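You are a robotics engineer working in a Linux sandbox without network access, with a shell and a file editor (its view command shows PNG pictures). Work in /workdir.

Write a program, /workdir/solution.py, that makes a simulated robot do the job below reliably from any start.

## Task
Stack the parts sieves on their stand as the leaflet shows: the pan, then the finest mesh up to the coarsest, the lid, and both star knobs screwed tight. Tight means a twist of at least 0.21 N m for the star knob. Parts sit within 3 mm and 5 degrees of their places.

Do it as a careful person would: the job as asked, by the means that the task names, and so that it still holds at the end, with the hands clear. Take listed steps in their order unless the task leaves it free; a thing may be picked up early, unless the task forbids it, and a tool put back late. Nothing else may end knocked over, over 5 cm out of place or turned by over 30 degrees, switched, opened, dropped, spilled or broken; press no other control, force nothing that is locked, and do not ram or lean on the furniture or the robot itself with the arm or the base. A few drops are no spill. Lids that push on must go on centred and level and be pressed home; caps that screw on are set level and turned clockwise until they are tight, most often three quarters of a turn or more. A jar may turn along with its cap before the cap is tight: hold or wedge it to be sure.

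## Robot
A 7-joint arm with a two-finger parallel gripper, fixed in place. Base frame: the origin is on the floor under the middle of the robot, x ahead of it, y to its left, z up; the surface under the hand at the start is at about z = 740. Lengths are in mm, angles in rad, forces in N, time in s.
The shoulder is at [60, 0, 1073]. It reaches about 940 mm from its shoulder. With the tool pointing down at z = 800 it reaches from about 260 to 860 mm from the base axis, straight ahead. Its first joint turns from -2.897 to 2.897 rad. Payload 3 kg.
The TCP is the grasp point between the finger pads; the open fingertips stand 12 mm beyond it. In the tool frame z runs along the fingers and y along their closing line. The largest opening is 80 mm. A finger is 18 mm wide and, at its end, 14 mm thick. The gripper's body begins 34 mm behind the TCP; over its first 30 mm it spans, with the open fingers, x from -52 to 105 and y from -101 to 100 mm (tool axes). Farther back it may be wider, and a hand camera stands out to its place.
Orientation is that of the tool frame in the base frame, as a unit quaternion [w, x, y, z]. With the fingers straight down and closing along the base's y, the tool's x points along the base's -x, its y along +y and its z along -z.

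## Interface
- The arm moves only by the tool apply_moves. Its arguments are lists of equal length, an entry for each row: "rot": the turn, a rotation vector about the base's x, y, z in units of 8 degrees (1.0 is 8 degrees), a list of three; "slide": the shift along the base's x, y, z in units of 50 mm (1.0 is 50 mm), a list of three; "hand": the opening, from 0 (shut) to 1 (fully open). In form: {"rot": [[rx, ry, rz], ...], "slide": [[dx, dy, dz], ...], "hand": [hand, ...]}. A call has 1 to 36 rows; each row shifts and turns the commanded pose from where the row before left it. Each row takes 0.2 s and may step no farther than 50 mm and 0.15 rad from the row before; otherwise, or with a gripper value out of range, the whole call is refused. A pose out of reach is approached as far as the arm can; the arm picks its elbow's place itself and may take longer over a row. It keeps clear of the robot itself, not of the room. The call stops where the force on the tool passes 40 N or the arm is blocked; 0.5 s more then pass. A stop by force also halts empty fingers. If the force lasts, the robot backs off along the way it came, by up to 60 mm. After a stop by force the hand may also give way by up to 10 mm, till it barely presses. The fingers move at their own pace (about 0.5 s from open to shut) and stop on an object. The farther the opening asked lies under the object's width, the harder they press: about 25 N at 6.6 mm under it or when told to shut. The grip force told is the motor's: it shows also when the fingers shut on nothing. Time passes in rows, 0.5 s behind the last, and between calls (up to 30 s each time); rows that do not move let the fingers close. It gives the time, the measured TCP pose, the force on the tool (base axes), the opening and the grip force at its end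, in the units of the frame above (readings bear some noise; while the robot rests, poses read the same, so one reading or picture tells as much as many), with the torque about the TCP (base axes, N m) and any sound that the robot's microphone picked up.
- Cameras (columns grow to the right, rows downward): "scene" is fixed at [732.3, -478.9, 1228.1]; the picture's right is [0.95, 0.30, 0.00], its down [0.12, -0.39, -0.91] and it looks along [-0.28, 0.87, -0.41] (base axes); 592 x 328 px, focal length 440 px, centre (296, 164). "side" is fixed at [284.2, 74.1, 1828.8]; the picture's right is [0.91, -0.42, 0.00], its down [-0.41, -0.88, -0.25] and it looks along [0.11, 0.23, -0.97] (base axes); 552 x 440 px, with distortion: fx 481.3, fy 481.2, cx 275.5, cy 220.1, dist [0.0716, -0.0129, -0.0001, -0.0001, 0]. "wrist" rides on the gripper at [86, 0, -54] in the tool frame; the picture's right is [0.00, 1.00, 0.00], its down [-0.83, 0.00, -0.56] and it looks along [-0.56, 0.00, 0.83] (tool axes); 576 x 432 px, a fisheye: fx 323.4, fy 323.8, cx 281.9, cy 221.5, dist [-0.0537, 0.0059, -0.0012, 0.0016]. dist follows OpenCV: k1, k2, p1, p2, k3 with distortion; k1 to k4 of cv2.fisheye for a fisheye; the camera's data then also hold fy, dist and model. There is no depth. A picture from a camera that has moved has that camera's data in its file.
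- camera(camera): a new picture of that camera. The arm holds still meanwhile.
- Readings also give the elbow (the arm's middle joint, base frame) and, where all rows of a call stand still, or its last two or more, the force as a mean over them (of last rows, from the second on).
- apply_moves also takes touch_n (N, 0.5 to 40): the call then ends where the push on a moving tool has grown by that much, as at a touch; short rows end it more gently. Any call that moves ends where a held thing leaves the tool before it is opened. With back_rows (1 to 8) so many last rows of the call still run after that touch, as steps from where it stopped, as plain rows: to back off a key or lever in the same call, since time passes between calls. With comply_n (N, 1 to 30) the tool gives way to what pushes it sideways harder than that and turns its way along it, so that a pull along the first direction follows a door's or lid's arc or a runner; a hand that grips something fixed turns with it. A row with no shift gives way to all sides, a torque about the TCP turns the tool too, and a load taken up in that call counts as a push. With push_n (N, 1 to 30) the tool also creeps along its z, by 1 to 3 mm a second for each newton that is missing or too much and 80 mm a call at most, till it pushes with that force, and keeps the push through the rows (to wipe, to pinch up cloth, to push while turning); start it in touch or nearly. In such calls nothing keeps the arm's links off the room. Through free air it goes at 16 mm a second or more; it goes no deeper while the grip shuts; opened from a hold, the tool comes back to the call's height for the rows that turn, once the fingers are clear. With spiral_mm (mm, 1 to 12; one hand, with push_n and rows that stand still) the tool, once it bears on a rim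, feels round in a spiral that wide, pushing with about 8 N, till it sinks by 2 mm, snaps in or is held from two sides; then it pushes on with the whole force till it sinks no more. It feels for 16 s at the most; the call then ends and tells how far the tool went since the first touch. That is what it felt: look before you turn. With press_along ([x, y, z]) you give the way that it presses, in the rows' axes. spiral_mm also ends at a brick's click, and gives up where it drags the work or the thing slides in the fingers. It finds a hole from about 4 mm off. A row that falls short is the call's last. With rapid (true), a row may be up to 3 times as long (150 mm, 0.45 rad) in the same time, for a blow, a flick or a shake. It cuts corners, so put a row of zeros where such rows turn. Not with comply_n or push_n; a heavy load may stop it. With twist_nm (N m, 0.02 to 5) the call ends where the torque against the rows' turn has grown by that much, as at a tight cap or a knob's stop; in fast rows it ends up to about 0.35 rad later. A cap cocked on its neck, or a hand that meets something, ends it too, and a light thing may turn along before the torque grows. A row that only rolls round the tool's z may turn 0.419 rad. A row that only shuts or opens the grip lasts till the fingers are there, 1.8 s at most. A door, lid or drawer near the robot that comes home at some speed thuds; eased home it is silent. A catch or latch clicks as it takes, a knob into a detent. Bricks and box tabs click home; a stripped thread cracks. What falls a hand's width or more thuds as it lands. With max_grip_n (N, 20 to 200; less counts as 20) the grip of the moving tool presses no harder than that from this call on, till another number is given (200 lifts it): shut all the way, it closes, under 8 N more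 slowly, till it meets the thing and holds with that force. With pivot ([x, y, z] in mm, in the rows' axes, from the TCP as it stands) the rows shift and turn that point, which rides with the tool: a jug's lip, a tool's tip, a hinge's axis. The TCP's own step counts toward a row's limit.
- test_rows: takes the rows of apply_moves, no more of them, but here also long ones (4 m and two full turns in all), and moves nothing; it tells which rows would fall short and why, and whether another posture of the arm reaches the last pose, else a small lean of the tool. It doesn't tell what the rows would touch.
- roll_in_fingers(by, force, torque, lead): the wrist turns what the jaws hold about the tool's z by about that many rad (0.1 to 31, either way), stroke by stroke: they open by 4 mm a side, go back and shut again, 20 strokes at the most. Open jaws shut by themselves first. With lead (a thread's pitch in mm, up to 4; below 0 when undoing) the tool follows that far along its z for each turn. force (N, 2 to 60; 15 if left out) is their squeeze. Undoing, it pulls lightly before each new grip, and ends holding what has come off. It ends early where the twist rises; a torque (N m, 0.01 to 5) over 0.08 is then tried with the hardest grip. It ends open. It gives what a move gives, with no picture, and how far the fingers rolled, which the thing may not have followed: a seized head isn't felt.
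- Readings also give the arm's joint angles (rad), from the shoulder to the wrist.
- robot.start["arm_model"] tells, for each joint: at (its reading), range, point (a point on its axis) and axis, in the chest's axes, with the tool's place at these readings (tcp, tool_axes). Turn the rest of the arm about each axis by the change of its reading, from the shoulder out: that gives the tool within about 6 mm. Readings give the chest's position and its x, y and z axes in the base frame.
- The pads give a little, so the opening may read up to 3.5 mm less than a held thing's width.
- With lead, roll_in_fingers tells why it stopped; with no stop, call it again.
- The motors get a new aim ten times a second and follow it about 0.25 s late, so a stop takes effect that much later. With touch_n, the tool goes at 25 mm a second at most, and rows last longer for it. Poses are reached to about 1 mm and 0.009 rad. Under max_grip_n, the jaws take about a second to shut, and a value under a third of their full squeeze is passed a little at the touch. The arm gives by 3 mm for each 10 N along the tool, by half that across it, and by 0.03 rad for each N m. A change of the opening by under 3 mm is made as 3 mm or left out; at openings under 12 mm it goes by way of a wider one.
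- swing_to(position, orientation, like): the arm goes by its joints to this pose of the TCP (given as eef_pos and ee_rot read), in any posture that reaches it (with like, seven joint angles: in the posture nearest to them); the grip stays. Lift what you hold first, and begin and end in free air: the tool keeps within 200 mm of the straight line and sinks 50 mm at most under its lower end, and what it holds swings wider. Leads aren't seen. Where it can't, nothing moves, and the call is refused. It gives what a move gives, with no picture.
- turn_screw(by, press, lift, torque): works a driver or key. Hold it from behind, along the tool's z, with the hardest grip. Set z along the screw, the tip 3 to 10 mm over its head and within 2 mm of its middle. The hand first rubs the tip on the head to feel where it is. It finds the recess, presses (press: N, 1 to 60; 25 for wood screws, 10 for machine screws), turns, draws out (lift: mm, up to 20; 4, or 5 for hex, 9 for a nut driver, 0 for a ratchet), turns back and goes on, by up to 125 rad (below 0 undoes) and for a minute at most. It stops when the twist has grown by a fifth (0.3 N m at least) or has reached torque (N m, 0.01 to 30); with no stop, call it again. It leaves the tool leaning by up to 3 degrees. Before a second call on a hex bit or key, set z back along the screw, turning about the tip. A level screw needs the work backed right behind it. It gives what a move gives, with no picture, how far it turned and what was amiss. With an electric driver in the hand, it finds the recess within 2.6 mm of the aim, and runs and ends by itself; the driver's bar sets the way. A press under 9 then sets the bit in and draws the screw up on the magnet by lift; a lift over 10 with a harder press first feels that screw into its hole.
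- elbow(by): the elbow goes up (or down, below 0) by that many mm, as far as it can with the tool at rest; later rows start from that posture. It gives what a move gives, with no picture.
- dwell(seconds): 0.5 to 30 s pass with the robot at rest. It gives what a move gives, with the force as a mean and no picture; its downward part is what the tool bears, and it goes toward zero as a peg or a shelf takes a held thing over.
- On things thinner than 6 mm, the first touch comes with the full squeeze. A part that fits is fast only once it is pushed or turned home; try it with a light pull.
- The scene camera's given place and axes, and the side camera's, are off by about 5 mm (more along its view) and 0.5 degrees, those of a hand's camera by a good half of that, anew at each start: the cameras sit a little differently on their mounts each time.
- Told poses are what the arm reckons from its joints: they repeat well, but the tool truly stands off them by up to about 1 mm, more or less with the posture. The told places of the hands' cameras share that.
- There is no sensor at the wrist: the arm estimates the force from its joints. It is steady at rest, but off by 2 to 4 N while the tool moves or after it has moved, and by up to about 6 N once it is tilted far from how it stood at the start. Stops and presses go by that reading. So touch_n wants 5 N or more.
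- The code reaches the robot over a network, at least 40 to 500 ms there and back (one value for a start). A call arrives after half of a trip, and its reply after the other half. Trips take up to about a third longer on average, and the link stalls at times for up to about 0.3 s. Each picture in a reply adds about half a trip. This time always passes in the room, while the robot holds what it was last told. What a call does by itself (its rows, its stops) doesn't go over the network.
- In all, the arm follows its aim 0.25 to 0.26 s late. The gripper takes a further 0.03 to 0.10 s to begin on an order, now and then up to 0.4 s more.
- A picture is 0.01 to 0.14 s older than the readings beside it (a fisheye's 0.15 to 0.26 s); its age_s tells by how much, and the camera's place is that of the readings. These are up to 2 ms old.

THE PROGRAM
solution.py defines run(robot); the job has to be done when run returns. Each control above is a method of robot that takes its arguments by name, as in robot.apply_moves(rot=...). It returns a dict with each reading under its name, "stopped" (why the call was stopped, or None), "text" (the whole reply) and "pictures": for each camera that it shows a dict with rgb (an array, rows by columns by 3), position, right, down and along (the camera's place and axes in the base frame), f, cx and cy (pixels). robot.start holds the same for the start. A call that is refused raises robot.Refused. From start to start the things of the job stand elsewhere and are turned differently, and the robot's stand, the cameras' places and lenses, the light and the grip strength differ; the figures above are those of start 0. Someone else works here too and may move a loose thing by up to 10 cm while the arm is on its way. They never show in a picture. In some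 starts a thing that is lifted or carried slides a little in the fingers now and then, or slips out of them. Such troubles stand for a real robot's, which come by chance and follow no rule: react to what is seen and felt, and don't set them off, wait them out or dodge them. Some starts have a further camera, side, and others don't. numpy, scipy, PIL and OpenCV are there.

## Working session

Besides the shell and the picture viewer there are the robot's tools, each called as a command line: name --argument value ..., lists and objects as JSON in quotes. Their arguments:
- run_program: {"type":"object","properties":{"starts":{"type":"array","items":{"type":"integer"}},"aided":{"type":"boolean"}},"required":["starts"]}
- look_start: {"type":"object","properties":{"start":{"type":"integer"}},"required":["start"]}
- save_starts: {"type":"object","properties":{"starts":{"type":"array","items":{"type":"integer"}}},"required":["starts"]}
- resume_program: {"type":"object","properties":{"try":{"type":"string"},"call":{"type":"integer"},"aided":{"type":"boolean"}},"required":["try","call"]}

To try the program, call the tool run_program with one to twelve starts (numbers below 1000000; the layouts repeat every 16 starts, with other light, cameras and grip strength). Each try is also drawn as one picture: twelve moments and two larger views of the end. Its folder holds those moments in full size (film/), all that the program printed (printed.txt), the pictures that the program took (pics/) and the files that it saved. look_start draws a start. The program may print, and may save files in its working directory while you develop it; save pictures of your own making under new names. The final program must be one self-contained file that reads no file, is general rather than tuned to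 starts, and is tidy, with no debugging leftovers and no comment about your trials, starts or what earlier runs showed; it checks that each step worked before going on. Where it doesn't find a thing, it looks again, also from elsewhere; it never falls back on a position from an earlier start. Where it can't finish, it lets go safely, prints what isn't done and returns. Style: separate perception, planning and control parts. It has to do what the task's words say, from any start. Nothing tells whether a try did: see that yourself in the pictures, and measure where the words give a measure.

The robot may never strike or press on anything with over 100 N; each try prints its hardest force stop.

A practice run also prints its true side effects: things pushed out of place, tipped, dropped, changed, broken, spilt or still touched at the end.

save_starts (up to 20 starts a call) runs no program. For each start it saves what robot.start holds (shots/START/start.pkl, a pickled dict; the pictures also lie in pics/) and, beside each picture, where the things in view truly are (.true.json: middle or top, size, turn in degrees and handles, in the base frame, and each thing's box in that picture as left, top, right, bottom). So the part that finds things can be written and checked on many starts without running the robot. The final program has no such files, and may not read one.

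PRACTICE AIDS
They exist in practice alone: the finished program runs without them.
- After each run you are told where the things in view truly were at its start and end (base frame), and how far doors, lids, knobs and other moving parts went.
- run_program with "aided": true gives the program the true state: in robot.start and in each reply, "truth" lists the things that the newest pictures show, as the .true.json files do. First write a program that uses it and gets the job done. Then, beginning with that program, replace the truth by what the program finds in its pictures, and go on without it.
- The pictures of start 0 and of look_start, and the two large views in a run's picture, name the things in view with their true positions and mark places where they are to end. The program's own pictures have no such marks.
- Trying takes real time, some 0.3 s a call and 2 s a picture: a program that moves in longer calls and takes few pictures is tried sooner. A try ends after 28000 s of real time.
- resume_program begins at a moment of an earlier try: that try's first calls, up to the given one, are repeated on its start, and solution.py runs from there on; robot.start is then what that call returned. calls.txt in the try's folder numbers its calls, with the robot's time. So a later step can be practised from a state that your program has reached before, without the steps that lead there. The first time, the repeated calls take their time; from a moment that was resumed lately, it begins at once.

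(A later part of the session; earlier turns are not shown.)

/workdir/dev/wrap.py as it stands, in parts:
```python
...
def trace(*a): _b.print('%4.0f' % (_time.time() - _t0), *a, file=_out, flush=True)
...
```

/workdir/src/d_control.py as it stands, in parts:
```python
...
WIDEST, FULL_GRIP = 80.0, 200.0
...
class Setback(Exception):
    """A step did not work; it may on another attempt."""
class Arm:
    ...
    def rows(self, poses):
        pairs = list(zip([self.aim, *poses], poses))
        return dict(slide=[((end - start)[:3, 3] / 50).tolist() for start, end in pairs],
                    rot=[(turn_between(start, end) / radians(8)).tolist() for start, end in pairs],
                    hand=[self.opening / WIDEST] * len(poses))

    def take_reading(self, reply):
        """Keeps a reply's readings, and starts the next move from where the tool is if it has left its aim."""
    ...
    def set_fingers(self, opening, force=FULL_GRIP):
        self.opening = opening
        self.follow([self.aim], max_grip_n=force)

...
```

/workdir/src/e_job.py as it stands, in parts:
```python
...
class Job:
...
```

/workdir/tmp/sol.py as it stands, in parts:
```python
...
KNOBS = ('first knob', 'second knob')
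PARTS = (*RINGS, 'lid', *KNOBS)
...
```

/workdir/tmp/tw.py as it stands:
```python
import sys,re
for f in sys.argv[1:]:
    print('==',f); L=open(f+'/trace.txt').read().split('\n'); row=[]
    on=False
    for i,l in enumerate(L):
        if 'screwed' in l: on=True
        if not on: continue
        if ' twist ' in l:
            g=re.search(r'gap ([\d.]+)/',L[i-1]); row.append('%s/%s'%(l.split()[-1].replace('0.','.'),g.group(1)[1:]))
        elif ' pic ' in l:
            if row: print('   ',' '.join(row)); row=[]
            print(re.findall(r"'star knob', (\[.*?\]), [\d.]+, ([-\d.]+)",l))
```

run_program --starts '[1,10,8,2]' --aided true

```text
start 1: the program ran to its end; ended at 554 s after 358 calls; force stops 0; side effects: none; picture: runs/026_start1/film.png
truly, at the start (base frame, mm): grey catch pan middle [699.0, 252.0, 759.0], turned 146.0 degrees; yellow fine sieve middle [81.0, 692.0, 759.0], turned -40.0 degrees; green medium sieve middle [584.0, 139.0, 759.0], turned -167.0 degrees; red coarse sieve middle [236.0, 489.0, 759.0], turned 28.0 degrees; blue sieve lid middle [331.0, 660.0, 761.0], turned -43.0 degrees; star knob middle [616.0, 373.0, 749.0], turned -15.0 degrees; star knob middle [547.0, 443.0, 749.0], turned 165.0 degrees; sieve stand middle [435.0, 407.0, 825.0], turned -45.0 degrees
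truly, at the end (base frame, mm): grey catch pan middle [434.0, 406.0, 773.0], turned -169.0 degrees; yellow fine sieve middle [435.0, 406.0, 805.0], turned -54.0 degrees; green medium sieve middle [435.0, 405.0, 837.0], turned -101.0 degrees; red coarse sieve middle [435.0, 405.0, 869.0], turned 33.0 degrees; blue sieve lid middle [435.0, 405.0, 903.0], turned -45.0 degrees; star knob middle [380.0, 461.0, 910.0], turned 30.0 degrees; star knob middle [489.0, 352.0, 910.0], turned 28.0 degrees; sieve stand middle [434.0, 406.0, 825.0], turned -45.0 degrees; leaflet middle [719.0, 534.0, 873.0], turned -52.0 degrees
Done. The knobs took 0.35 and 0.43 N m.

start 10: the program ran to its end; ended at 567 s after 389 calls; force stops 0; side effects: none; picture: runs/026_start10/film.png
truly, at the start (base frame, mm): grey catch pan middle [551.0, 40.0, 759.0], turned 36.0 degrees; yellow fine sieve middle [119.0, 506.0, 759.0], turned 11.0 degrees; green medium sieve middle [775.0, 47.0, 759.0], turned -49.0 degrees; red coarse sieve middle [268.0, 340.0, 759.0], turned 27.0 degrees; blue sieve lid middle [424.0, 610.0, 761.0], turned -165.0 degrees; star knob middle [556.0, 304.0, 749.0], turned -39.0 degrees; star knob middle [642.0, -51.0, 749.0], turned 179.0 degrees; sieve stand middle [470.0, 230.0, 825.0], turned -45.0 degrees
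truly, at the end (base frame, mm): grey catch pan middle [470.0, 230.0, 773.0], turned 100.0 degrees; yellow fine sieve middle [471.0, 231.0, 805.0], turned -3.0 degrees; green medium sieve middle [471.0, 230.0, 837.0], turned 26.0 degrees; red coarse sieve middle [471.0, 231.0, 869.0], turned 92.0 degrees; blue sieve lid middle [470.0, 231.0, 903.0], turned 135.0 degrees; star knob middle [524.0, 175.0, 910.0], turned 96.0 degrees; star knob middle [416.0, 285.0, 910.0], turned -140.0 degrees; sieve stand middle [470.0, 230.0, 825.0], turned -45.0 degrees; leaflet middle [731.0, 419.0, 873.0], turned -35.0 degrees
Setback: stopped in row 5: the held thing left the tool; the commanded pose is now the measured one.
Done. The knobs took 0.34 and 0.30 N m.

start 8: the program ran to its end; ended at 523 s after 362 calls; force stops 0; side effects: none; picture: runs/026_start8/film.png
truly, at the start (base frame, mm): grey catch pan middle [359.0, 232.0, 759.0], turned 15.0 degrees; yellow fine sieve middle [-106.0, 692.0, 759.0], turned 178.0 degrees; green medium sieve middle [577.0, 85.0, 759.0], turned 106.0 degrees; red coarse sieve middle [31.0, 569.0, 759.0], turned -57.0 degrees; blue sieve lid middle [130.0, 794.0, 761.0], turned 70.0 degrees; star knob middle [413.0, 441.0, 749.0], turned -147.0 degrees; star knob middle [491.0, 370.0, 749.0], turned 77.0 degrees; sieve stand middle [258.0, 442.0, 825.0], turned -45.0 degrees
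truly, at the end (base frame, mm): grey catch pan middle [257.0, 441.0, 773.0], turned 150.0 degrees; yellow fine sieve middle [257.0, 442.0, 805.0], turned 153.0 degrees; green medium sieve middle [257.0, 442.0, 837.0], turned 170.0 degrees; red coarse sieve middle [257.0, 443.0, 869.0], turned -73.0 degrees; blue sieve lid middle [257.0, 443.0, 903.0], turned 135.0 degrees; star knob middle [311.0, 387.0, 910.0], turned -107.0 degrees; star knob middle [202.0, 496.0, 910.0], turned 138.0 degrees; sieve stand middle [257.0, 442.0, 825.0], turned -45.0 degrees; leaflet middle [486.0, 614.0, 873.0], turned -49.0 degrees
Done. The knobs took 0.41 and 0.29 N m.

start 2: the program ran to its end; ended at 591 s after 374 calls; force stops 0; side effects: none; picture: runs/026_start2/film.png
truly, at the start (base frame, mm): grey catch pan middle [586.0, 81.0, 759.0], turned 138.0 degrees; yellow fine sieve middle [152.0, 616.0, 759.0], turned 10.0 degrees; green medium sieve middle [755.0, 22.0, 759.0], turned -94.0 degrees; red coarse sieve middle [281.0, 436.0, 759.0], turned 30.0 degrees; blue sieve lid middle [407.0, 620.0, 761.0], turned -32.0 degrees; star knob middle [643.0, 177.0, 749.0], turned 30.0 degrees; star knob middle [419.0, 226.0, 749.0], turned -59.0 degrees
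truly, at the end (base frame, mm): grey catch pan middle [506.0, 338.0, 773.0], turned -157.0 degrees; yellow fine sieve middle [505.0, 338.0, 805.0], turned -7.0 degrees; green medium sieve middle [506.0, 337.0, 837.0], turned -20.0 degrees; red coarse sieve middle [506.0, 338.0, 869.0], turned 35.0 degrees; blue sieve lid middle [506.0, 337.0, 903.0], turned -46.0 degrees; star knob middle [452.0, 392.0, 910.0], turned 48.0 degrees; star knob middle [560.0, 282.0, 910.0], turned -74.0 degrees; sieve stand middle [506.0, 337.0, 825.0], turned -45.0 degrees; leaflet middle [808.0, 444.0, 873.0], turned -64.0 degrees
Done. The knobs took 0.32 and 0.29 N m.
```

```bash
cd /workdir; python3 tmp/tw.py runs/026_start{1,10,8,2} | cut -c1-700; grep -c "twist_nm': 0.4} .*stopped" runs/026_start*/trace.txt; grep "max_grip_n': 27" runs/026_start1/trace.txt | head -3; tail -30 runs/026_start1/trace.txt | cut -c1-200
```

```text
== runs/026_start1
[('[489.0, 352.0]', '-78.0')]
[('[489.0, 352.0]', '-143.0')]
    .01/7.7 -.04/7.7 .06/7.7 -.14/7.7 .02/7.7 -.02/7.7 -.02/7.7 .13/7.7 .04/7.7 .05/7.7 -.03/7.7 .2/7.7 .03/7.7 .01/7.7 .05/7.7 .02/7.7 -.04/7.7 .08/7.7 .01/7.7 -.01/7.7 .21/7.7 .24/7.7 .31/7.7 .43/7.7 .39/7.7 .4/8.3 .25/8.6 .07/8.8 .02/8.3 .16/7.7 .4/8.0 .31/8.6
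[('[380.0, 461.0]', '-169.0')]
    .09/8.6 -.05/8.6 .15/8.6 .04/8.6 .04/8.3 .16/8.3 -.04/8.0 .12/7.7 .11/7.7 .14/7.7 .12/7.7 -.01/7.7 .13/7.7 .2/7.7 .12/7.7 .29/7.7 .22/7.7 .39/7.7 .4/7.7 .35/7.7 .39/7.7 .44/7.7 .47/8.0 .32/8.6 -.04/8.6 -.04/8.6 .14/7.7 .48/8.0 .25/8.6
[('[489.0, 352.0]', '28.0')]
    .03/8.0 .61/7.7 .25/8.6 .26/8.8 .2/8.6 -.23/8.0 .35/8.0 .2/8.6 .12/8.8
[('[380.0, 461.0]', '32.0')]
    -.02/8.3 .23/7.7 .43/8.3 .04/8.6 .26/8.6 .19/8.3 .3/7.7 .55/8.3 .23/8.6
[]
[]
== runs/026_start10
[('[525.0, 176.0]', '57.0')]
[('[525.0, 176.0]', '-8.0')]
    .02/7.8 .07/7.8 -.05/7.8 .03/7.8 .11/7.8 .08/7.8 -.02/7.8 .03/7.8 -.12/7.8 .03/7.8 .06/7.8 .09/7.8 .03/7.8 .14/7.8 .01/7.8 .1/7.8 .11/7.8 -.05/7.8 .18/7.8 -.06/7.8 -.12/7.8 .11/7.8 .0/7.8 .13/7.8 .09/7.8 .05/7.8 .0/7.8 -.03/7.8 .27/7.8 .16/7.8 -.11/7.8 .23/7.8 .38/7.8 .19/7.8 .04/8.9 .09/8.6 -.18/7.8 .32/8.1 .21/8.9
[('[525.0, 176.0]', '97.0'), ('[416.0, 285.0]', '-1.0')]
    .03/8.6 .14/8.6 -.06/8.6 -.06/8.6 .08/8.6 .09/8.6 -.01/8.6 -.03/8.1 .29/7.8 .2/7.8 .13/7.8 -.03/7.8 .37/7.8 .28/7.8 .27/7.8 .51/7.8 .26/7.8 .5/7.8 .36/7.8 .36/7.8 .11/8.6 .14/8.9 .19/8.6 .01/8.1 .29/7.8 .27/8.6
[('[524.0, 176.0]', '97.0')]
    .06/8.4 .26/7.8 .18/8.6 .05/8.9 .13/8.9 -.06/8.1 .34/7.8 .14/8.6 .08/8.9 .12/8.6 -.28/8.1 .39/8.1
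[('[524.0, 175.0]', '96.0'), ('[416.0, 285.0]', '-137.0')]
    .15/8.9 -.02/8.9 .06/8.1 .48/7.8 .2/8.6 .18/8.9 .02/8.9 -.13/8.4 .3/7.8 .11/8.6
[]
[]
== runs/026_start8
[('[311.0, 388.0]', '148.0')]
[('[312.0, 388.0]', '89.0')]
    .08/7.6 .1/7.6 .08/7.6 .03/7.6 .01/7.6 .13/7.6 .0/7.6 .18/7.6 .1/7.6 .02/7.6 .09/7.6 .09/7.6 .01/7.6 .02/7.6 .19/7.6 .06/7.6 .09/7.6 .1/7.6 .14/7.6 .18/7.6 .17/7.6 .17/7.6 .23/7.6 .17/7.6 .31/7.6 .4/7.6 .4/8.2 .31/8.8 .25/8.5 -.14/8.2 .29/7.6 .33/8.2 .29/8.8
[('[202.0, 496.0]', '-68.0')]
    .07/7.6 -.02/7.6 -.05/7.6 .12/7.6 .11/7.6 .07/7.6 .17/7.6 .13/7.6 .16/7.6 .22/7.6 .09/7.6 .26/7.6 .13/7.6 .14/7.6 .24/7.6 .36/7.6 .4/7.6 .36/7.6 .27/7.6 .3/7.6 .4/8.5 .12/8.8 .12/8.8 -.01/8.2 .26/7.6 .35/7.9 .26/8.5
[('[311.0, 387.0]', '-106.0')]
    -.05/7.9 .43/7.9 .31/8.5 .29/8.8 .11/8.5 -.08/7.9 .23/8.2 .41/8.8
[('[202.0, 496.0]', '139.0')]
    .0/8.5 .13/7.6 .18/8.5 .11/8.8 -.08/8.8 .02/8.2 .29/7.9 .31/8.5
[]
[]
== runs/026_start2
[('[560.0, 282.0]', '176.0')]
[('[560.0, 282.0]', '113.0')]
    .0/8.7 -.03/8.7 -.06/8.7 .01/8.7 -.01/8.7 .04/8.7 .04/8.7 -.05/8.7 -.1/8.7 .03/8.7 -.03/8.7 -.03/8.7 -.03/8.7 -.01/8.7 -.03/8.7 .08/8.7 .05/8.7 -.01/8.7 .06/8.7 .06/8.7 .12/8.7 .18/8.7 .19/8.9 .06/8.5 .03/7.7 .36/7.7 .38/7.7 .36/7.7 .23/8.3 .18/8.9 .14/8.9 .03/8.3 .31/7.7 .15/9.0
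[('[451.0, 391.0]', '-148.0'), ('[560.0, 282.0]', '-74.0')]
    .07/8.7 .1/8.7 .03/8.6 -.03/8.3 -.07/7.7 .04/7.7 .05/7.7 .22/7.7 .09/7.7 -.02/7.7 -.02/7.7 .05/7.7 .14/7.7 .12/7.7 .17/7.7 .09/7.7 .16/7.7 .24/7.7 .28/7.7 .26/7.7 .21/7.7 .4/7.7 .27/7.9 .14/8.7 .2/8.9 .04/8.6 -.05/7.9 .24/8.1 .29/8.7
[('[560.0, 282.0]', '-74.0')]
    .34/7.9 .17/8.7 .25/8.9 .1/8.7 -.05/7.9 .25/7.9 .01/8.7 .16/8.9 -.14/8.6 -.16/7.8 .25/8.2 .13/8.9 .14/8.9 .08/8.5 .0/7.7 .15/8.3 .11/8.9 .01/8.9 .07/8.3 .13/7.7 .24/8.3 .06/8.9 .11/8.9 -.22/8.2 .32/7.7
[('[452.0, 392.0]', '56.0')]
    -.02/8.1 .29/7.7 .37/7.9 .13/8.6 .07/8.9 -.01/8.6 -.06/7.9 .24/7.9 .21/8.7
[]
[]
runs/026_start1/trace.txt:0
runs/026_start10/trace.txt:0
runs/026_start2/trace.txt:0
runs/026_start8/trace.txt:0
 238 #159 apply 1 {'max_grip_n': 27.0} -> t 248.8 [380.5, 460.7, 922.4] F [-1.3, 1.6, 0.4] M [0.17, -0.07, -0.04] gap 28.6/26  
 249 #164 apply 1 {'max_grip_n': 27.0} -> t 259.0 [380.1, 460.6, 921.3] F [-2.0, 2.1, 1.3] M [0.09, 0.02, -0.06] gap 28.0/26  
 261 #169 apply 1 {'max_grip_n': 27.0} -> t 269.6 [379.7, 460.1, 921.2] F [-4.9, 0.0, 0.6] M [-0.04, -0.21, 0.03] gap 28.3/25  
 580 #343 apply 1  -> t 534.4 [379.6, 460.5, 916.5] F [-2.1, 1.9, 0.2] M [0.35, -0.15, 0.2] gap 27.7/26  
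 580     twist second knob 0.23
 582 #344 apply 1  -> t 535.2 [379.6, 460.5, 916.5] F [-4.9, 0.4, -0.2] M [0.05, -0.09, 0.4] gap 28.3/29  
 582     twist second knob 0.43
 585 #345 apply 1  -> t 536.6 [379.5, 460.5, 916.5] F [-4.0, -0.5, 0.6] M [0.32, -0.05, 0.01] gap 28.6/27  
 585     twist second knob 0.04
 586 #346 apply 1  -> t 537.5 [379.7, 460.6, 916.6] F [-3.1, 1.4, 0.7] M [0.12, -0.12, 0.23] gap 28.6/27  
 586     twist second knob 0.26
 588 #347 apply 1  -> t 538.3 [379.7, 460.6, 916.7] F [-3.2, 3.3, -0.3] M [-0.11, -0.19, 0.16] gap 28.3/26  
 588     twist second knob 0.19
 589 #348 apply 1  -> t 539.2 [380.0, 460.6, 916.8] F [-0.2, 2.4, 0.4] M [0.32, -0.03, 0.27] gap 27.7/24  
 589     twist second knob 0.3
 591 #349 apply 1  -> t 540.0 [380.0, 460.5, 916.8] F [-2.2, 1.5, 2.2] M [0.13, -0.13, 0.52] gap 28.3/29  
 591     twist second knob 0.55
 593 #350 apply 1  -> t 541.4 [381.1, 460.1, 916.4] F [-1.0, -0.1, 6.0] M [-0.3, 0.05, 0.2] gap 28.6/26  
 593     twist second knob 0.23
 594 #351 apply 1 {'max_grip_n': 200.0} -> t 542.5 [380.2, 459.6, 916.6] F [0.0, 0.1, 2.2] M [-0.06, -0.04, -0.06] gap 44.8/0  
 595 #352 apply 6  -> t 544.4 [380.3, 459.4, 986.4] F [-2.1, -1.3, 0.9] M [0.11, -0.25, 0.0] gap 44.8/0  
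 596 #354 apply 21  -> t 549.4 [400.3, 391.9, 1076.3] F [-2.4, -1.2, 0.5] M [-0.01, -0.2, -0.08] gap 44.8/0  
 597 #355 pic 49
 599 #357 apply 16  -> t 553.8 [453.0, 374.1, 1075.9] F [-0.4, -1.0, 2.3] M [0.03, -0.1, -0.04] gap 44.8/0  
 599 #358 pic 50
 600     stand 0.76/966 p [434.45 405.51 740.  ] yaw -44.7 tilt [0. 0.]
 600     see lid 0.86/222 p [435.01 405.34 882.07] yaw 134.7 tilt [ 0.3  -0.15]
 600     offset lid [ 0.56 -0.17  0.37] 0.3393202375881056
 600     see first knob 0.83/128 p [488.66 351.53 900.39] yaw 86.1 tilt [1.21 0.54]
 600     offset first knob [-0.49  0.2  -7.91] 1.322547722687591
 600     see second knob 0.85/137 p [379.57 460.98 900.39] yaw -29.0 tilt [1.49 0.06]
 600     offset second knob [-0.17  1.29 -7.91] 1.492071989819927
 600 Done. The knobs took 0.35 and 0.43 N m.
```

```bash
cd /workdir; cat > dev/drop.py <<'E'


SEED, DROP_NAMES, DROP_SHARE = 1, PARTS, 1.0
_carry, _follow = Job.carry, Arm.follow
def _dropping_carry(self):
    if not hasattr(self, 'dropped'):
        self.dropped = set(); self.rng = np.random.default_rng([SEED, int(abs(self.world.poses['stand'][0, 3]))])
    if self.held in DROP_NAMES and self.held not in self.dropped:
        self.dropped.add(self.held)
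        if self.rng.random() < DROP_SHARE: self.arm.drop_at = self.rng.random()
    try: _carry(self)
    finally: self.arm.drop_at = None
def _dropping_follow(self, poses, **feel):
    at, self.drop_at = getattr(self, 'drop_at', None), None
    if at is None: return _follow(self, poses, **feel)
    k = min(int(at * len(poses)), 33); part = poses[:k + 2]; rows = self.rows(part)
    rows['hand'] = [0.0] * k + [(self.gap + 12) / WIDEST] * (len(part) - k)
    reply = self.robot.apply_moves(**rows); self.aim = part[-1]; self.take_reading(reply)
    self.set_fingers(0); trace('DROP at row %d of %d' % (k, len(poses)))
    raise Setback('DROPPED')
Job.carry, Arm.follow = _dropping_carry, _dropping_follow
def _no_screwing(self): self.twists = {name: 0 for name in KNOBS}
Job.screw_home = _no_screwing
E
sh dev/mk dev/drop.py
```

```text
(no output)
```

run_program --starts '[0,1,3,5,7,9,13,14]' --aided true

```text
start 0: the program ran to its end; ended at 603 s after 409 calls; force stops 0; side effects: sv lid was dropped, not set down; sv coarse was dropped, not set down; sv fine was dropped, not set down; picture: runs/027_start0/film.png
truly, at the start (base frame, mm): grey catch pan middle [504.0, 171.0, 759.0], turned -83.0 degrees; yellow fine sieve middle [103.0, 611.0, 759.0], turned -41.0 degrees; green medium sieve middle [688.0, 231.0, 759.0], turned 24.0 degrees; red coarse sieve middle [228.0, 487.0, 759.0], turned 122.0 degrees; blue sieve lid middle [284.0, 665.0, 761.0], turned -53.0 degrees; star knob middle [453.0, 554.0, 749.0], turned 59.0 degrees; star knob middle [671.0, 96.0, 749.0], turned 30.0 degrees; sieve stand middle [435.0, 407.0, 825.0], turned -45.0 degrees; leaflet middle [703.0, 588.0, 873.0], turned -30.0 degrees
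truly, at the end (base frame, mm): grey catch pan middle [434.0, 406.0, 773.0], turned -10.0 degrees; yellow fine sieve middle [434.0, 407.0, 805.0], turned -110.0 degrees; green medium sieve middle [434.0, 406.0, 837.0], turned 82.0 degrees; red coarse sieve middle [434.0, 407.0, 869.0], turned 142.0 degrees; blue sieve lid middle [434.0, 407.0, 903.0], turned -45.0 degrees; star knob middle [380.0, 461.0, 917.0], turned 42.0 degrees; star knob middle [489.0, 352.0, 917.0], turned -55.0 degrees; sieve stand middle [435.0, 407.0, 825.0], turned -45.0 degrees; leaflet middle [703.0, 588.0, 873.0], turned -30.0 degrees
Setback: DROPPED.
Setback: DROPPED.
Setback: DROPPED.
Setback: DROPPED.
Setback: DROPPED.
Setback: DROPPED.
Setback: stopped in row 8: the held thing left the tool; the commanded pose is now the measured one.
Setback: stopped in row 6: the held thing left the tool; the commanded pose is now the measured one.
Setback: DROPPED.
Done. The knobs took 0.00 and 0.00 N m.

start 1: the program ran to its end; ended at 637 s after 387 calls; force stops 0; side effects: sv coarse was dropped, not set down; sv pan was dropped, not set down; picture: runs/027_start1/film.png
truly, at the start (base frame, mm): grey catch pan middle [699.0, 252.0, 759.0], turned 146.0 degrees; yellow fine sieve middle [81.0, 692.0, 759.0], turned -40.0 degrees; green medium sieve middle [584.0, 139.0, 759.0], turned -167.0 degrees; red coarse sieve middle [236.0, 489.0, 759.0], turned 28.0 degrees; blue sieve lid middle [331.0, 660.0, 761.0], turned -43.0 degrees; star knob middle [616.0, 373.0, 749.0], turned -15.0 degrees; star knob middle [547.0, 443.0, 749.0], turned 165.0 degrees; sieve stand middle [435.0, 407.0, 825.0], turned -45.0 degrees
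truly, at the end (base frame, mm): grey catch pan middle [435.0, 406.0, 773.0], turned -135.0 degrees; yellow fine sieve middle [435.0, 407.0, 805.0], turned -46.0 degrees; green medium sieve middle [436.0, 407.0, 837.0], turned -91.0 degrees; red coarse sieve middle [435.0, 408.0, 869.0], turned 46.0 degrees; blue sieve lid middle [435.0, 407.0, 903.0], turned -45.0 degrees; star knob middle [490.0, 352.0, 917.0], turned -47.0 degrees; star knob middle [496.0, 783.0, 752.0], turned 169.0 degrees; green cord spool middle [385.0, 1008.0, 785.0], turned -45.0 degrees; leaflet middle [719.0, 534.0, 873.0], turned -52.0 degrees; sieve stand middle [435.0, 407.0, 825.0], turned -45.0 degrees
Setback: DROPPED.
Setback: DROPPED.
Setback: DROPPED.
Setback: DROPPED.
Setback: DROPPED.
Setback: DROPPED.
Setback: DROPPED.
Setback: there is no room to take the second knob.
Setback: there is no room to take the second knob.
Setback: there is no room to take the second knob.
Setback: there is no room to take the second knob.
Not done: the second knob is not in its place; the first knob is not tight.

start 3: the program ran to its end; ended at 226 s after 152 calls; force stops 0; side effects: none; picture: runs/027_start3/film.png
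truly, at the start (base frame, mm): grey catch pan middle [557.0, -117.0, 759.0], turned -97.0 degrees; yellow fine sieve middle [553.0, 517.0, 759.0], turned 10.0 degrees; green medium sieve middle [576.0, -346.0, 759.0], turned -126.0 degrees; red coarse sieve middle [560.0, 304.0, 759.0], turned 4.0 degrees; blue sieve lid middle [709.0, 294.0, 761.0], turned -88.0 degrees; star knob middle [756.0, -143.0, 749.0], turned -73.0 degrees; star knob middle [793.0, 104.0, 749.0], turned -61.0 degrees; sieve stand middle [645.0, 80.0, 825.0], turned -90.0 degrees
truly, at the end (base frame, mm): grey catch pan middle [645.0, 81.0, 773.0], turned -45.0 degrees; yellow fine sieve middle [564.0, 302.0, 795.0], turned -2.0 degrees; green medium sieve middle [576.0, -346.0, 759.0], turned -126.0 degrees; red coarse sieve middle [560.0, 304.0, 759.0], turned 4.0 degrees; blue sieve lid middle [709.0, 294.0, 761.0], turned -88.0 degrees; star knob middle [756.0, -143.0, 749.0], turned -73.0 degrees; star knob middle [793.0, 104.0, 749.0], turned -61.0 degrees; sieve stand middle [645.0, 80.0, 825.0], turned -90.0 degrees
Setback: DROPPED.
Setback: DROPPED.
Setback: there is no room to take the fine sieve.
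Setback: there is no room to take the fine sieve.
Setback: there is no room to take the fine sieve.
Setback: there is no room to take the fine sieve.
Not done: the fine sieve is not in its place; the medium sieve is not in its place; the coarse sieve is not in its place; the lid is not in its place; the first knob is not in its place; the second knob is not in its place.

start 5: the program ran to its end; ended at 397 s after 247 calls; force stops 0; side effects: none; picture: runs/027_start5/film.png
truly, at the start (base frame, mm): grey catch pan middle [866.0, 70.0, 759.0], turned 79.0 degrees; yellow fine sieve middle [163.0, 545.0, 759.0], turned -53.0 degrees; green medium sieve middle [705.0, -40.0, 759.0], turned 106.0 degrees; red coarse sieve middle [366.0, 262.0, 759.0], turned -50.0 degrees; blue sieve lid middle [411.0, 583.0, 761.0], turned -45.0 degrees; star knob middle [679.0, 178.0, 749.0], turned 8.0 degrees; star knob middle [532.0, 124.0, 749.0], turned 169.0 degrees
truly, at the end (base frame, mm): grey catch pan middle [505.0, 335.0, 773.0], turned 124.0 degrees; yellow fine sieve middle [505.0, 336.0, 805.0], turned -52.0 degrees; green medium sieve middle [506.0, 336.0, 837.0], turned -153.0 degrees; red coarse sieve middle [435.0, 286.0, 797.0], turned -25.0 degrees; blue sieve lid middle [411.0, 583.0, 761.0], turned -45.0 degrees; star knob middle [679.0, 178.0, 749.0], turned 8.0 degrees; star knob middle [532.0, 124.0, 749.0], turned 169.0 degrees; sieve stand middle [506.0, 336.0, 825.0], turned -45.0 degrees
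Setback: DROPPED.
Setback: DROPPED.
Setback: DROPPED.
Setback: DROPPED.
Setback: there is no room to take the coarse sieve.
Setback: there is no room to take the coarse sieve.
Setback: there is no room to take the coarse sieve.
Setback: there is no room to take the coarse sieve.
Not done: the coarse sieve is not in its place; the lid is not in its place; the first knob is not in its place; the second knob is not in its place.

start 7: the program ran to its end; ended at 593 s after 382 calls; force stops 0; side effects: none; picture: runs/027_start7/film.png
truly, at the start (base frame, mm): grey catch pan middle [535.0, -215.0, 759.0], turned -82.0 degrees; yellow fine sieve middle [542.0, 409.0, 759.0], turned 44.0 degrees; green medium sieve middle [713.0, -368.0, 759.0], turned -57.0 degrees; red coarse sieve middle [566.0, 198.0, 759.0], turned 16.0 degrees; blue sieve lid middle [773.0, 198.0, 761.0], turned -94.0 degrees; star knob middle [496.0, 16.0, 749.0], turned 62.0 degrees; star knob middle [594.0, -367.0, 749.0], turned 8.0 degrees; sieve stand middle [645.0, -20.0, 825.0], turned -90.0 degrees
truly, at the end (base frame, mm): grey catch pan middle [645.0, -19.0, 773.0], turned -9.0 degrees; yellow fine sieve middle [644.0, -20.0, 805.0], turned 33.0 degrees; green medium sieve middle [644.0, -20.0, 837.0], turned 54.0 degrees; red coarse sieve middle [644.0, -20.0, 869.0], turned 12.0 degrees; blue sieve lid middle [645.0, -20.0, 903.0], turned -90.0 degrees; star knob middle [644.0, 57.0, 917.0], turned -11.0 degrees; star knob middle [645.0, -97.0, 917.0], turned -98.0 degrees; sieve stand middle [645.0, -20.0, 825.0], turned -90.0 degrees; leaflet middle [967.0, -80.0, 873.0], turned -90.0 degrees
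Setback: DROPPED.
Setback: DROPPED.
Setback: DROPPED.
Setback: stopped in row 5: the held thing left the tool; the commanded pose is now the measured one.
Setback: DROPPED.
Setback: DROPPED.
Setback: DROPPED.
Setback: DROPPED.
Done. The knobs took 0.00 and 0.00 N m.

start 9: the program ran to its end; ended at 579 s after 364 calls; force stops 0; side effects: sv coarse is still touched; picture: runs/027_start9/film.png
truly, at the start (base frame, mm): grey catch pan middle [625.0, 210.0, 759.0], turned -52.0 degrees; yellow fine sieve middle [201.0, 660.0, 759.0], turned 156.0 degrees; green medium sieve middle [779.0, 128.0, 759.0], turned -65.0 degrees; red coarse sieve middle [347.0, 510.0, 759.0], turned 40.0 degrees; blue sieve lid middle [396.0, 816.0, 761.0], turned 148.0 degrees; star knob middle [741.0, 407.0, 749.0], turned 155.0 degrees; star knob middle [494.0, 276.0, 749.0], turned 145.0 degrees; sieve stand middle [541.0, 442.0, 825.0], turned -45.0 degrees
truly, at the end (base frame, mm): grey catch pan middle [540.0, 442.0, 773.0], turned 11.0 degrees; yellow fine sieve middle [541.0, 442.0, 805.0], turned 174.0 degrees; green medium sieve middle [541.0, 442.0, 837.0], turned 1.0 degrees; red coarse sieve middle [199.0, 32.0, 87.0], turned 77.0 degrees; blue sieve lid middle [396.0, 816.0, 761.0], turned 148.0 degrees; star knob middle [741.0, 407.0, 749.0], turned 155.0 degrees; star knob middle [494.0, 276.0, 749.0], turned 145.0 degrees; sieve stand middle [541.0, 442.0, 825.0], turned -45.0 degrees
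Setback: DROPPED.
Setback: DROPPED.
Setback: DROPPED.
Setback: DROPPED.
Setback: the coarse sieve was not found.
Setback: the coarse sieve was not found.
Setback: the coarse sieve was not found.
Setback: the coarse sieve was not found.
Not done: the coarse sieve is not in its place; the lid is not in its place; the first knob is not in its place; the second knob is not in its place.

start 13: the program ran to its end; ended at 649 s after 370 calls; force stops 0; side effects: sv fine was dropped, not set down; sv coarse was dropped, not set down; sv pan was dropped, not set down; picture: runs/027_start13/film.png
truly, at the start (base frame, mm): grey catch pan middle [597.0, 191.0, 759.0], turned -92.0 degrees; yellow fine sieve middle [124.0, 589.0, 759.0], turned -12.0 degrees; green medium sieve middle [769.0, 111.0, 759.0], turned -165.0 degrees; red coarse sieve middle [241.0, 494.0, 759.0], turned 43.0 degrees; blue sieve lid middle [355.0, 703.0, 761.0], turned -35.0 degrees; star knob middle [321.0, 298.0, 749.0], turned -10.0 degrees; star knob middle [670.0, 307.0, 749.0], turned 106.0 degrees; sieve stand middle [435.0, 407.0, 825.0], turned -45.0 degrees; leaflet middle [715.0, 552.0, 873.0], turned -41.0 degrees
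truly, at the end (base frame, mm): grey catch pan middle [434.0, 406.0, 773.0], turned -61.0 degrees; yellow fine sieve middle [435.0, 406.0, 805.0], turned -15.0 degrees; green medium sieve middle [435.0, 406.0, 837.0], turned -78.0 degrees; red coarse sieve middle [436.0, 406.0, 869.0], turned 57.0 degrees; blue sieve lid middle [436.0, 407.0, 903.0], turned -45.0 degrees; star knob middle [381.0, 461.0, 917.0], turned -98.0 degrees; star knob middle [490.0, 352.0, 917.0], turned 5.0 degrees; sieve stand middle [435.0, 407.0, 825.0], turned -45.0 degrees; leaflet middle [715.0, 552.0, 873.0], turned -41.0 degrees
Setback: DROPPED.
Setback: the fingers missed the fine sieve.
Setback: DROPPED.
Setback: DROPPED.
Setback: DROPPED.
Setback: DROPPED.
Setback: DROPPED.
Setback: DROPPED.
Done. The knobs took 0.00 and 0.00 N m.

start 14: the program ran to its end; ended at 860 s after 523 calls; force stops 0; side effects: none; picture: runs/027_start14/film.png
truly, at the start (base frame, mm): grey catch pan middle [485.0, 238.0, 759.0], turned 27.0 degrees; yellow fine sieve middle [53.0, 791.0, 759.0], turned -11.0 degrees; green medium sieve middle [723.0, 195.0, 759.0], turned 51.0 degrees; red coarse sieve middle [143.0, 633.0, 759.0], turned -87.0 degrees; blue sieve lid middle [297.0, 731.0, 761.0], turned -32.0 degrees; star knob middle [667.0, 458.0, 749.0], turned 41.0 degrees; star knob middle [572.0, 398.0, 749.0], turned -12.0 degrees
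truly, at the end (base frame, mm): grey catch pan middle [436.0, 477.0, 773.0], turned 88.0 degrees; yellow fine sieve middle [436.0, 477.0, 805.0], turned 24.0 degrees; green medium sieve middle [436.0, 477.0, 837.0], turned 118.0 degrees; red coarse sieve middle [436.0, 478.0, 869.0], turned -96.0 degrees; blue sieve lid middle [435.0, 478.0, 903.0], turned -45.0 degrees; star knob middle [381.0, 532.0, 917.0], turned -95.0 degrees; star knob middle [489.0, 423.0, 917.0], turned 13.0 degrees; sieve stand middle [435.0, 478.0, 825.0], turned -45.0 degrees; leaflet middle [599.0, 718.0, 873.0], turned -45.0 degrees
Setback: DROPPED.
Setback: stopped in row 4: the held thing left the tool; the commanded pose is now the measured one.
Setback: DROPPED.
Setback: DROPPED.
Setback: DROPPED.
Setback: DROPPED.
Setback: DROPPED.
Setback: the first knob has to be taken another way.
Setback: the first knob has to be taken another way.
Setback: the first knob has to be taken another way.
Setback: stopped in row 4: the held thing left the tool; the commanded pose is now the measured one.
Setback: DROPPED.
Setback: the second knob has to be taken another way.
Done. The knobs took 0.00 and 0.00 N m.
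```

```bash
cd /workdir; for s in 1 3 5 9 14; do echo "== $s"; grep "DROP at\|tumbled\|Setback" runs/027_start$s/trace.txt | cut -c1-230; done; ls runs/027_start3/pics | tail -5; ls runs/027_start5/pics | tail -3; ls runs/027_start1/pics | tail -3
```

```text
== 1
  43 DROP at row 9 of 21
  43 Setback: DROPPED.
  73     tumbled pan [619.48 282.83 765.  ] 2 0.92/266 p [614.77 288.05 740.  ] yaw 0.0 tilt [0. 0.] 0.93/267 p [614.66 287.97 740.6 ] yaw -0.4 tilt [-0.16 -0.23]
 113 DROP at row 3 of 20
 113 Setback: DROPPED.
 139     tumbled fine sieve [225.3 641.2 765. ] 2 0.68/260 p [226.87 644.2  740.  ] yaw 0.0 tilt [0. 0.] 0.89/268 p [228.5  644.03 742.48] yaw -0.2 tilt [-2.2 -0.5]
 186 DROP at row 0 of 22
 186 Setback: DROPPED.
 218     tumbled medium sieve [628.44  94.69 765.  ] 2 0.91/268 p [627.48  88.1  740.  ] yaw 0.0 tilt [0. 0.] 0.91/268 p [627.3   88.   740.65] yaw 1.0 tilt [-0.01 -0.01]
 277 DROP at row 6 of 13
 277 Setback: DROPPED.
 307     tumbled coarse sieve [313.55 472.46 765.  ] 2 0.35/226 p [313.11 471.63 740.  ] yaw 0.0 tilt [0. 0.] 0.86/253 p [315.57 467.49 747.37] yaw 0.9 tilt [-6.65  4.55]
 347 DROP at row 10 of 13
 347 Setback: DROPPED.
 403     tumbled lid [242.25 497.57 755.  ] 2 0.90/295 p [239.41 500.82 740.  ] yaw 15.8 tilt [0. 0.] 0.90/297 p [239.44 500.9  739.8 ] yaw 15.9 tilt [ 0.38 -0.07]
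 473 DROP at row 11 of 18
 473 Setback: DROPPED.
 500     tumbled first knob [592.73 307.01 754.  ] 2 0.89/165 p [590.62 307.03 740.  ] yaw 49.5 tilt [0. 0.] 0.88/165 p [591.02 306.68 740.4 ] yaw 48.7 tilt [-1.4   0.53]
 570 DROP at row 16 of 18
 570 Setback: DROPPED.
 602     tumbled second knob [484.77 774.25 754.  ] 2 0.31/154 p [500.4  783.72 740.  ] yaw -6.0 tilt [0. 0.] 0.88/157 p [490.71 781.69 745.13] yaw 64.1 tilt [37.06  7.97]
 602 Setback: there is no room to take the second knob.
 638     tumbled second knob [490.38 765.73 754.  ] 2 0.30/157 p [500.5  783.56 740.  ] yaw -2.6 tilt [0. 0.] 0.83/160 p [490.7  781.15 745.55] yaw -13.6 tilt [37.21  9.16]
 638 Setback: there is no room to take the second knob.
 672     tumbled second knob [491.82 769.97 754.  ] 2 0.33/157 p [500.48 783.85 740.  ] yaw -6.2 tilt [0. 0.] 0.89/160 p [490.48 781.57 745.29] yaw -11.4 tilt [38.04  8.89]
 672 Setback: there is no room to take the second knob.
 707     tumbled second knob [493.21 765.72 754.  ] 2 0.35/159 p [500.01 784.   740.  ] yaw -7.0 tilt [0. 0.] 0.89/147 p [490.38 781.98 745.85] yaw -11.2 tilt [37.89  7.2 ]
 707 Setback: there is no room to take the second knob.
== 3
  44 DROP at row 4 of 15
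  44 Setback: DROPPED.
  74     tumbled pan [572. -62. 765.] 2 0.43/221 p [569.94 -63.39 740.  ] yaw 0.0 tilt [0. 0.] 0.92/253 p [571.12 -58.85 747.26] yaw -2.6 tilt [-2.37 -7.57]
 114 DROP at row 6 of 20
 114 Setback: DROPPED.
 139     tumbled fine sieve [535.42 180.57 911.  ] 2 0.00/0 0.84/145 p [562.22 302.89 820.38] yaw 2.8 tilt [ 8.41 -3.51]
 139 Setback: there is no room to take the fine sieve.
 165     tumbled fine sieve [535.02 180.52 911.  ] 2 0.00/0 0.82/147 p [562.16 302.63 821.01] yaw 95.5 tilt [ 8.35 -3.82]
 165 Setback: there is no room to take the fine sieve.
 195     tumbled fine sieve [535.17 180.58 911.  ] 2 0.00/0 0.80/147 p [561.8  302.91 820.52] yaw -1.2 tilt [ 8.39 -3.34]
 195 Setback: there is no room to take the fine sieve.
 231     tumbled fine sieve [535.15 180.07 911.  ] 2 0.00/0 0.85/145 p [561.68 302.79 820.54] yaw 2.5 tilt [ 8.51 -3.82]
 231 Setback: there is no room to take the fine sieve.
== 5
  46 DROP at row 18 of 21
  46 Setback: DROPPED.
  79     tumbled pan [862.88  63.   765.  ] 2 0.93/273 p [864.27  68.27 740.  ] yaw 0.0 tilt [0. 0.] 0.93/273 p [864.32  68.27 739.77] yaw -0.1 tilt [0.09 0.12]
 120 DROP at row 7 of 18
 120 Setback: DROPPED.
 144     tumbled fine sieve [323.48 417.34 765.  ] 2 0.92/221 p [329.66 419.75 740.  ] yaw 0.0 tilt [0. 0.] 0.93/220 p [329.57 419.84 740.02] yaw 1.2 tilt [ 0.2  -0.31]
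 190 DROP at row 5 of 25
 190 Setback: DROPPED.
 224     tumbled medium sieve [664.62  46.07 765.  ] 2 0.90/267 p [665.66  45.93 740.  ] yaw 0.0 tilt [0. 0.] 0.93/265 p [665.79  45.95 739.8 ] yaw -1.7 tilt [-0.12 -0.01]
 285 DROP at row 10 of 16
 285 Setback: DROPPED.
 313     tumbled coarse sieve [414.24 269.58 795.  ] 2 0.24/149 p [451.76 298.91 740.  ] yaw 0.0 tilt [0. 0.] 0.84/204 p [448.83 297.17 792.05] yaw -41.3 tilt [-42.77 -35.59]
 319 Setback: there is no room to take the coarse sieve.
 344     tumbled coarse sieve [414.31 269.96 795.  ] 2 0.23/151 p [450.5  297.64 740.  ] yaw 0.0 tilt [0. 0.] 0.83/215 p [449.03 296.75 792.28] yaw -46.1 tilt [-43.13 -35.24]
 349 Setback: there is no room to take the coarse sieve.
 380     tumbled coarse sieve [414.37 269.57 795.  ] 2 0.27/145 p [451.93 299.31 740.  ] yaw 0.0 tilt [0. 0.] 0.82/217 p [448.82 297.41 792.1 ] yaw -41.2 tilt [-42.78 -35.57]
 388 Setback: there is no room to take the coarse sieve.
 425     tumbled coarse sieve [414.12 270.01 795.  ] 2 0.20/150 p [451.22 298.16 740.  ] yaw 0.0 tilt [0. 0.] 0.82/220 p [448.77 297.29 791.84] yaw -6.3 tilt [-42.72 -35.61]
 435 Setback: there is no room to take the coarse sieve.
== 9
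  41 DROP at row 3 of 11
  41 Setback: DROPPED.
  76     tumbled pan [579.47 286.72 765.  ] 2 0.48/217 p [580.86 284.66 740.  ] yaw 0.0 tilt [0. 0.] 0.91/245 p [578.36 288.78 746.71] yaw 3.5 tilt [ 3.92 -6.96]
 113 DROP at row 9 of 19
 113 Setback: DROPPED.
 140     tumbled fine sieve [322.08 603.51 765.  ] 2 0.04/189 p [257.64 521.23 740.  ] yaw 0.0 tilt [0. 0.] 0.93/303 p [346.8 532.6 779.3] yaw 0.8 tilt [ 0.22 -0.22]
 185 DROP at row 0 of 22
 185 Setback: DROPPED.
 215     tumbled medium sieve [777.46 128.33 765.  ] 2 0.89/268 p [771.33 133.49 740.  ] yaw 0.0 tilt [0. 0.] 0.89/268 p [771.27 133.43 740.31] yaw 0.4 tilt [-0.05 -0.03]
 267 DROP at row 7 of 10
 267 Setback: DROPPED.
 341 Setback: the coarse sieve was not found.
 438 Setback: the coarse sieve was not found.
 532 Setback: the coarse sieve was not found.
 636 Setback: the coarse sieve was not found.
== 14
  44 DROP at row 4 of 11
  44 Setback: DROPPED.
  74     tumbled pan [438.83 336.19 765.  ] 2 0.43/232 p [432.24 332.67 740.  ] yaw 0.0 tilt [0. 0.] 0.86/236 p [436.68 335.88 747.41] yaw -2.8 tilt [-6.44 -6.49]
 105 Setback: stopped in row 4: the held thing left the tool; the commanded pose is now the measured one.
 131     tumbled fine sieve [ 58.16 787.82 765.  ] 2 0.88/268 p [ 54.06 787.6  740.  ] yaw 0.0 tilt [0. 0.] 0.90/267 p [ 53.99 787.67 740.14] yaw -1.4 tilt [ 0.1  -0.22]
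 147 DROP at row 3 of 21
 147 Setback: DROPPED.
 177     tumbled fine sieve [217.32 710.2  765.  ] 2 0.04/210 p [125.82 719.35 740.  ] yaw 0.0 tilt [0. 0.] 0.86/258 p [230.37 712.2  750.96] yaw -3.2 tilt [-7.36 -9.95]
 235 DROP at row 0 of 22
 235 Setback: DROPPED.
 263     tumbled medium sieve [717.37 200.35 765.  ] 2 0.89/267 p [721.26 195.98 740.  ] yaw 0.0 tilt [0. 0.] 0.89/267 p [721.09 195.83 740.4 ] yaw -1.1 tilt [0.17 0.12]
 306 DROP at row 8 of 16
 306 Setback: DROPPED.
 330     tumbled coarse sieve [308.08 542.8  765.  ] 2 0.35/227 p [310.96 541.51 740.  ] yaw 0.0 tilt [0. 0.] 0.86/255 p [313.43 537.51 747.18] yaw -2.7 tilt [-6.7   4.42]
 384 DROP at row 10 of 13
 384 Setback: DROPPED.
 431     tumbled lid [402.4  522.83 901.  ] 2 0.12/105 p [462.64 600.1  740.  ] yaw 66.6 tilt [0. 0.] 0.90/287 p [405.72 531.   898.4 ] yaw 130.9 tilt [10.11 -9.45]
 490 DROP at row 6 of 10
 490 Setback: DROPPED.
 519     tumbled first knob [577.41 337.57 754.  ] 2 0.28/161 p [578.29 334.66 740.  ] yaw 11.3 tilt [0. 0.] 0.64/172 p [588.34 324.11 748.92] yaw 24.0 tilt [-37.1   37.75]
 531 Setback: the first knob has to be taken another way.
 570     tumbled first knob [583.99 387.13 754.  ] 2 0.67/171 p [584.16 385.81 740.  ] yaw 2.0 tilt [0. 0.] 0.78/116 p [584.38 385.85 758.  ] yaw 3.0 tilt [0.94 1.46]
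 586 Setback: the first knob has to be taken another way.
 636     tumbled first knob [540.65 401.96 813.  ] 2 0.21/153 p [577.58 400.13 740.  ] yaw 22.3 tilt [0. 0.] 0.65/136 p [581.8  399.04 755.7 ] yaw 64.6 tilt [-51.14  23.34]
 654 Setback: the first knob has to be taken another way.
 694     tumbled first knob [582.51 394.19 754.  ] 2 0.89/170 p [580.88 393.42 740.  ] yaw 51.7 tilt [0. 0.] 0.89/172 p [581.03 393.45 740.19] yaw 51.3 tilt [-0.49 -0.34]
 706 Setback: stopped in row 4: the held thing left the tool; the commanded pose is now the measured one.
 741     tumbled first knob [582.51 394.19 754.  ] 2 0.87/166 p [581.63 393.64 740.  ] yaw 59.0 tilt [0. 0.] 0.88/167 p [581.74 393.68 740.23] yaw 59.5 tilt [-0.31 -0.54]
 803 DROP at row 17 of 19
 803 Setback: DROPPED.
 826     tumbled second knob [152.08 586.51 754.  ] 2 0.22/162 p [152.03 587.32 740.  ] yaw 18.4 tilt [0. 0.] 0.72/166 p [155.48 588.91 753.7 ] yaw -71.1 tilt [-54.27 -18.38]
 837 Setback: the second knob has to be taken another way.
 869     tumbled second knob [143.12 634.51 754.  ] 2 0.84/167 p [145.5  632.05 740.  ] yaw 0.6 tilt [0. 0.] 0.82/166 p [145.41 631.88 740.28] yaw -0.4 tilt [0.36 0.22]
172_wrist.png
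175_wrist.json
175_wrist.png
178_wrist.json
178_wrist.png
279_wrist.png
282_wrist.json
282_wrist.png
427_wrist.png
431_wrist.json
431_wrist.png
```

```bash
cd /workdir; grep -A1 -B6 "tumbled fine" runs/027_start3/trace.txt | head -12 | cut -c1-250; ls runs/027_start3/pics/*.png | sed -n 14,26p; python3 - <<'E'
import cv2,glob,numpy as np
def last(run,k): return sorted(glob.glob(f'runs/{run}/pics/*_wrist.png'))[k]
ims=[cv2.imread(last(r,k)) for r,k in (('027_start3',-1),('027_start3',-2),('027_start5',-1),('027_start5',-2),('027_start1',-1),('027_start1',-3))]
cv2.imwrite('tmp/m.png',np.vstack([np.hstack(ims[i:i+2]) for i in (0,2,4)]))
E
```

```text
 125     see second knob 0.56/182 p [ 756.49 -144.67  740.  ] yaw 47.3 tilt [0. 0.]
 125     spots [('0.20', array([535., 181., 911.])), ('0.20', array([535., 209., 882.])), ('0.17', array([535., 209., 940.])), ('0.16', array([535., 209., 853.])), ('0.15', array([535., 139., 940.])), ('0.12', array([600., 372., 765.]))]
 127 #95 apply 11  -> t 135.4 [498.4, 185.6, 1051.9] F [1.6, -1.2, -1.4] M [0.04, 0.08, -0.13] gap 16.0/0  
 128 #96 pic 25
 130 #98 apply 16  -> t 139.8 [536.5, 143.4, 1052.7] F [1.0, 0.3, -0.8] M [-0.06, 0.11, -0.28] gap 16.0/0  
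 131 #99 pic 26
 139     tumbled fine sieve [535.42 180.57 911.  ] 2 0.00/0 0.84/145 p [562.22 302.89 820.38] yaw 2.8 tilt [ 8.41 -3.51]
 139     offset fine sieve [-83.59 224.06  34.68] 170.8474098284638
--
 151     see second knob 0.50/180 p [ 756.22 -144.58  740.  ] yaw 46.7 tilt [0. 0.]
 153     spots [('0.21', array([535., 181., 911.])), ('0.20', array([535., 209., 882.])), ('0.17', array([535., 209., 940.])), ('0.16', array([535., 209., 853.])), ('0.15', array([586., 372., 765.])), ('0.14', array([535., 139., 940.]))]
 155 #112 apply 11  -> t 160.8 [498.1, 186.0, 1052.2] F [-0.5, -2.8, -0.6] M [0.2, 0.0, -0.13] gap 32.0/0  
runs/027_start3/pics/049_wrist.png
runs/027_start3/pics/052_wrist.png
runs/027_start3/pics/056_wrist.png
runs/027_start3/pics/060_wrist.png
runs/027_start3/pics/064_wrist.png
runs/027_start3/pics/068_wrist.png
runs/027_start3/pics/074_wrist.png
runs/027_start3/pics/078_wrist.png
runs/027_start3/pics/081_wrist.png
runs/027_start3/pics/085_wrist.png
runs/027_start3/pics/089_wrist.png
runs/027_start3/pics/095_wrist.png
runs/027_start3/pics/106_wrist.png
```

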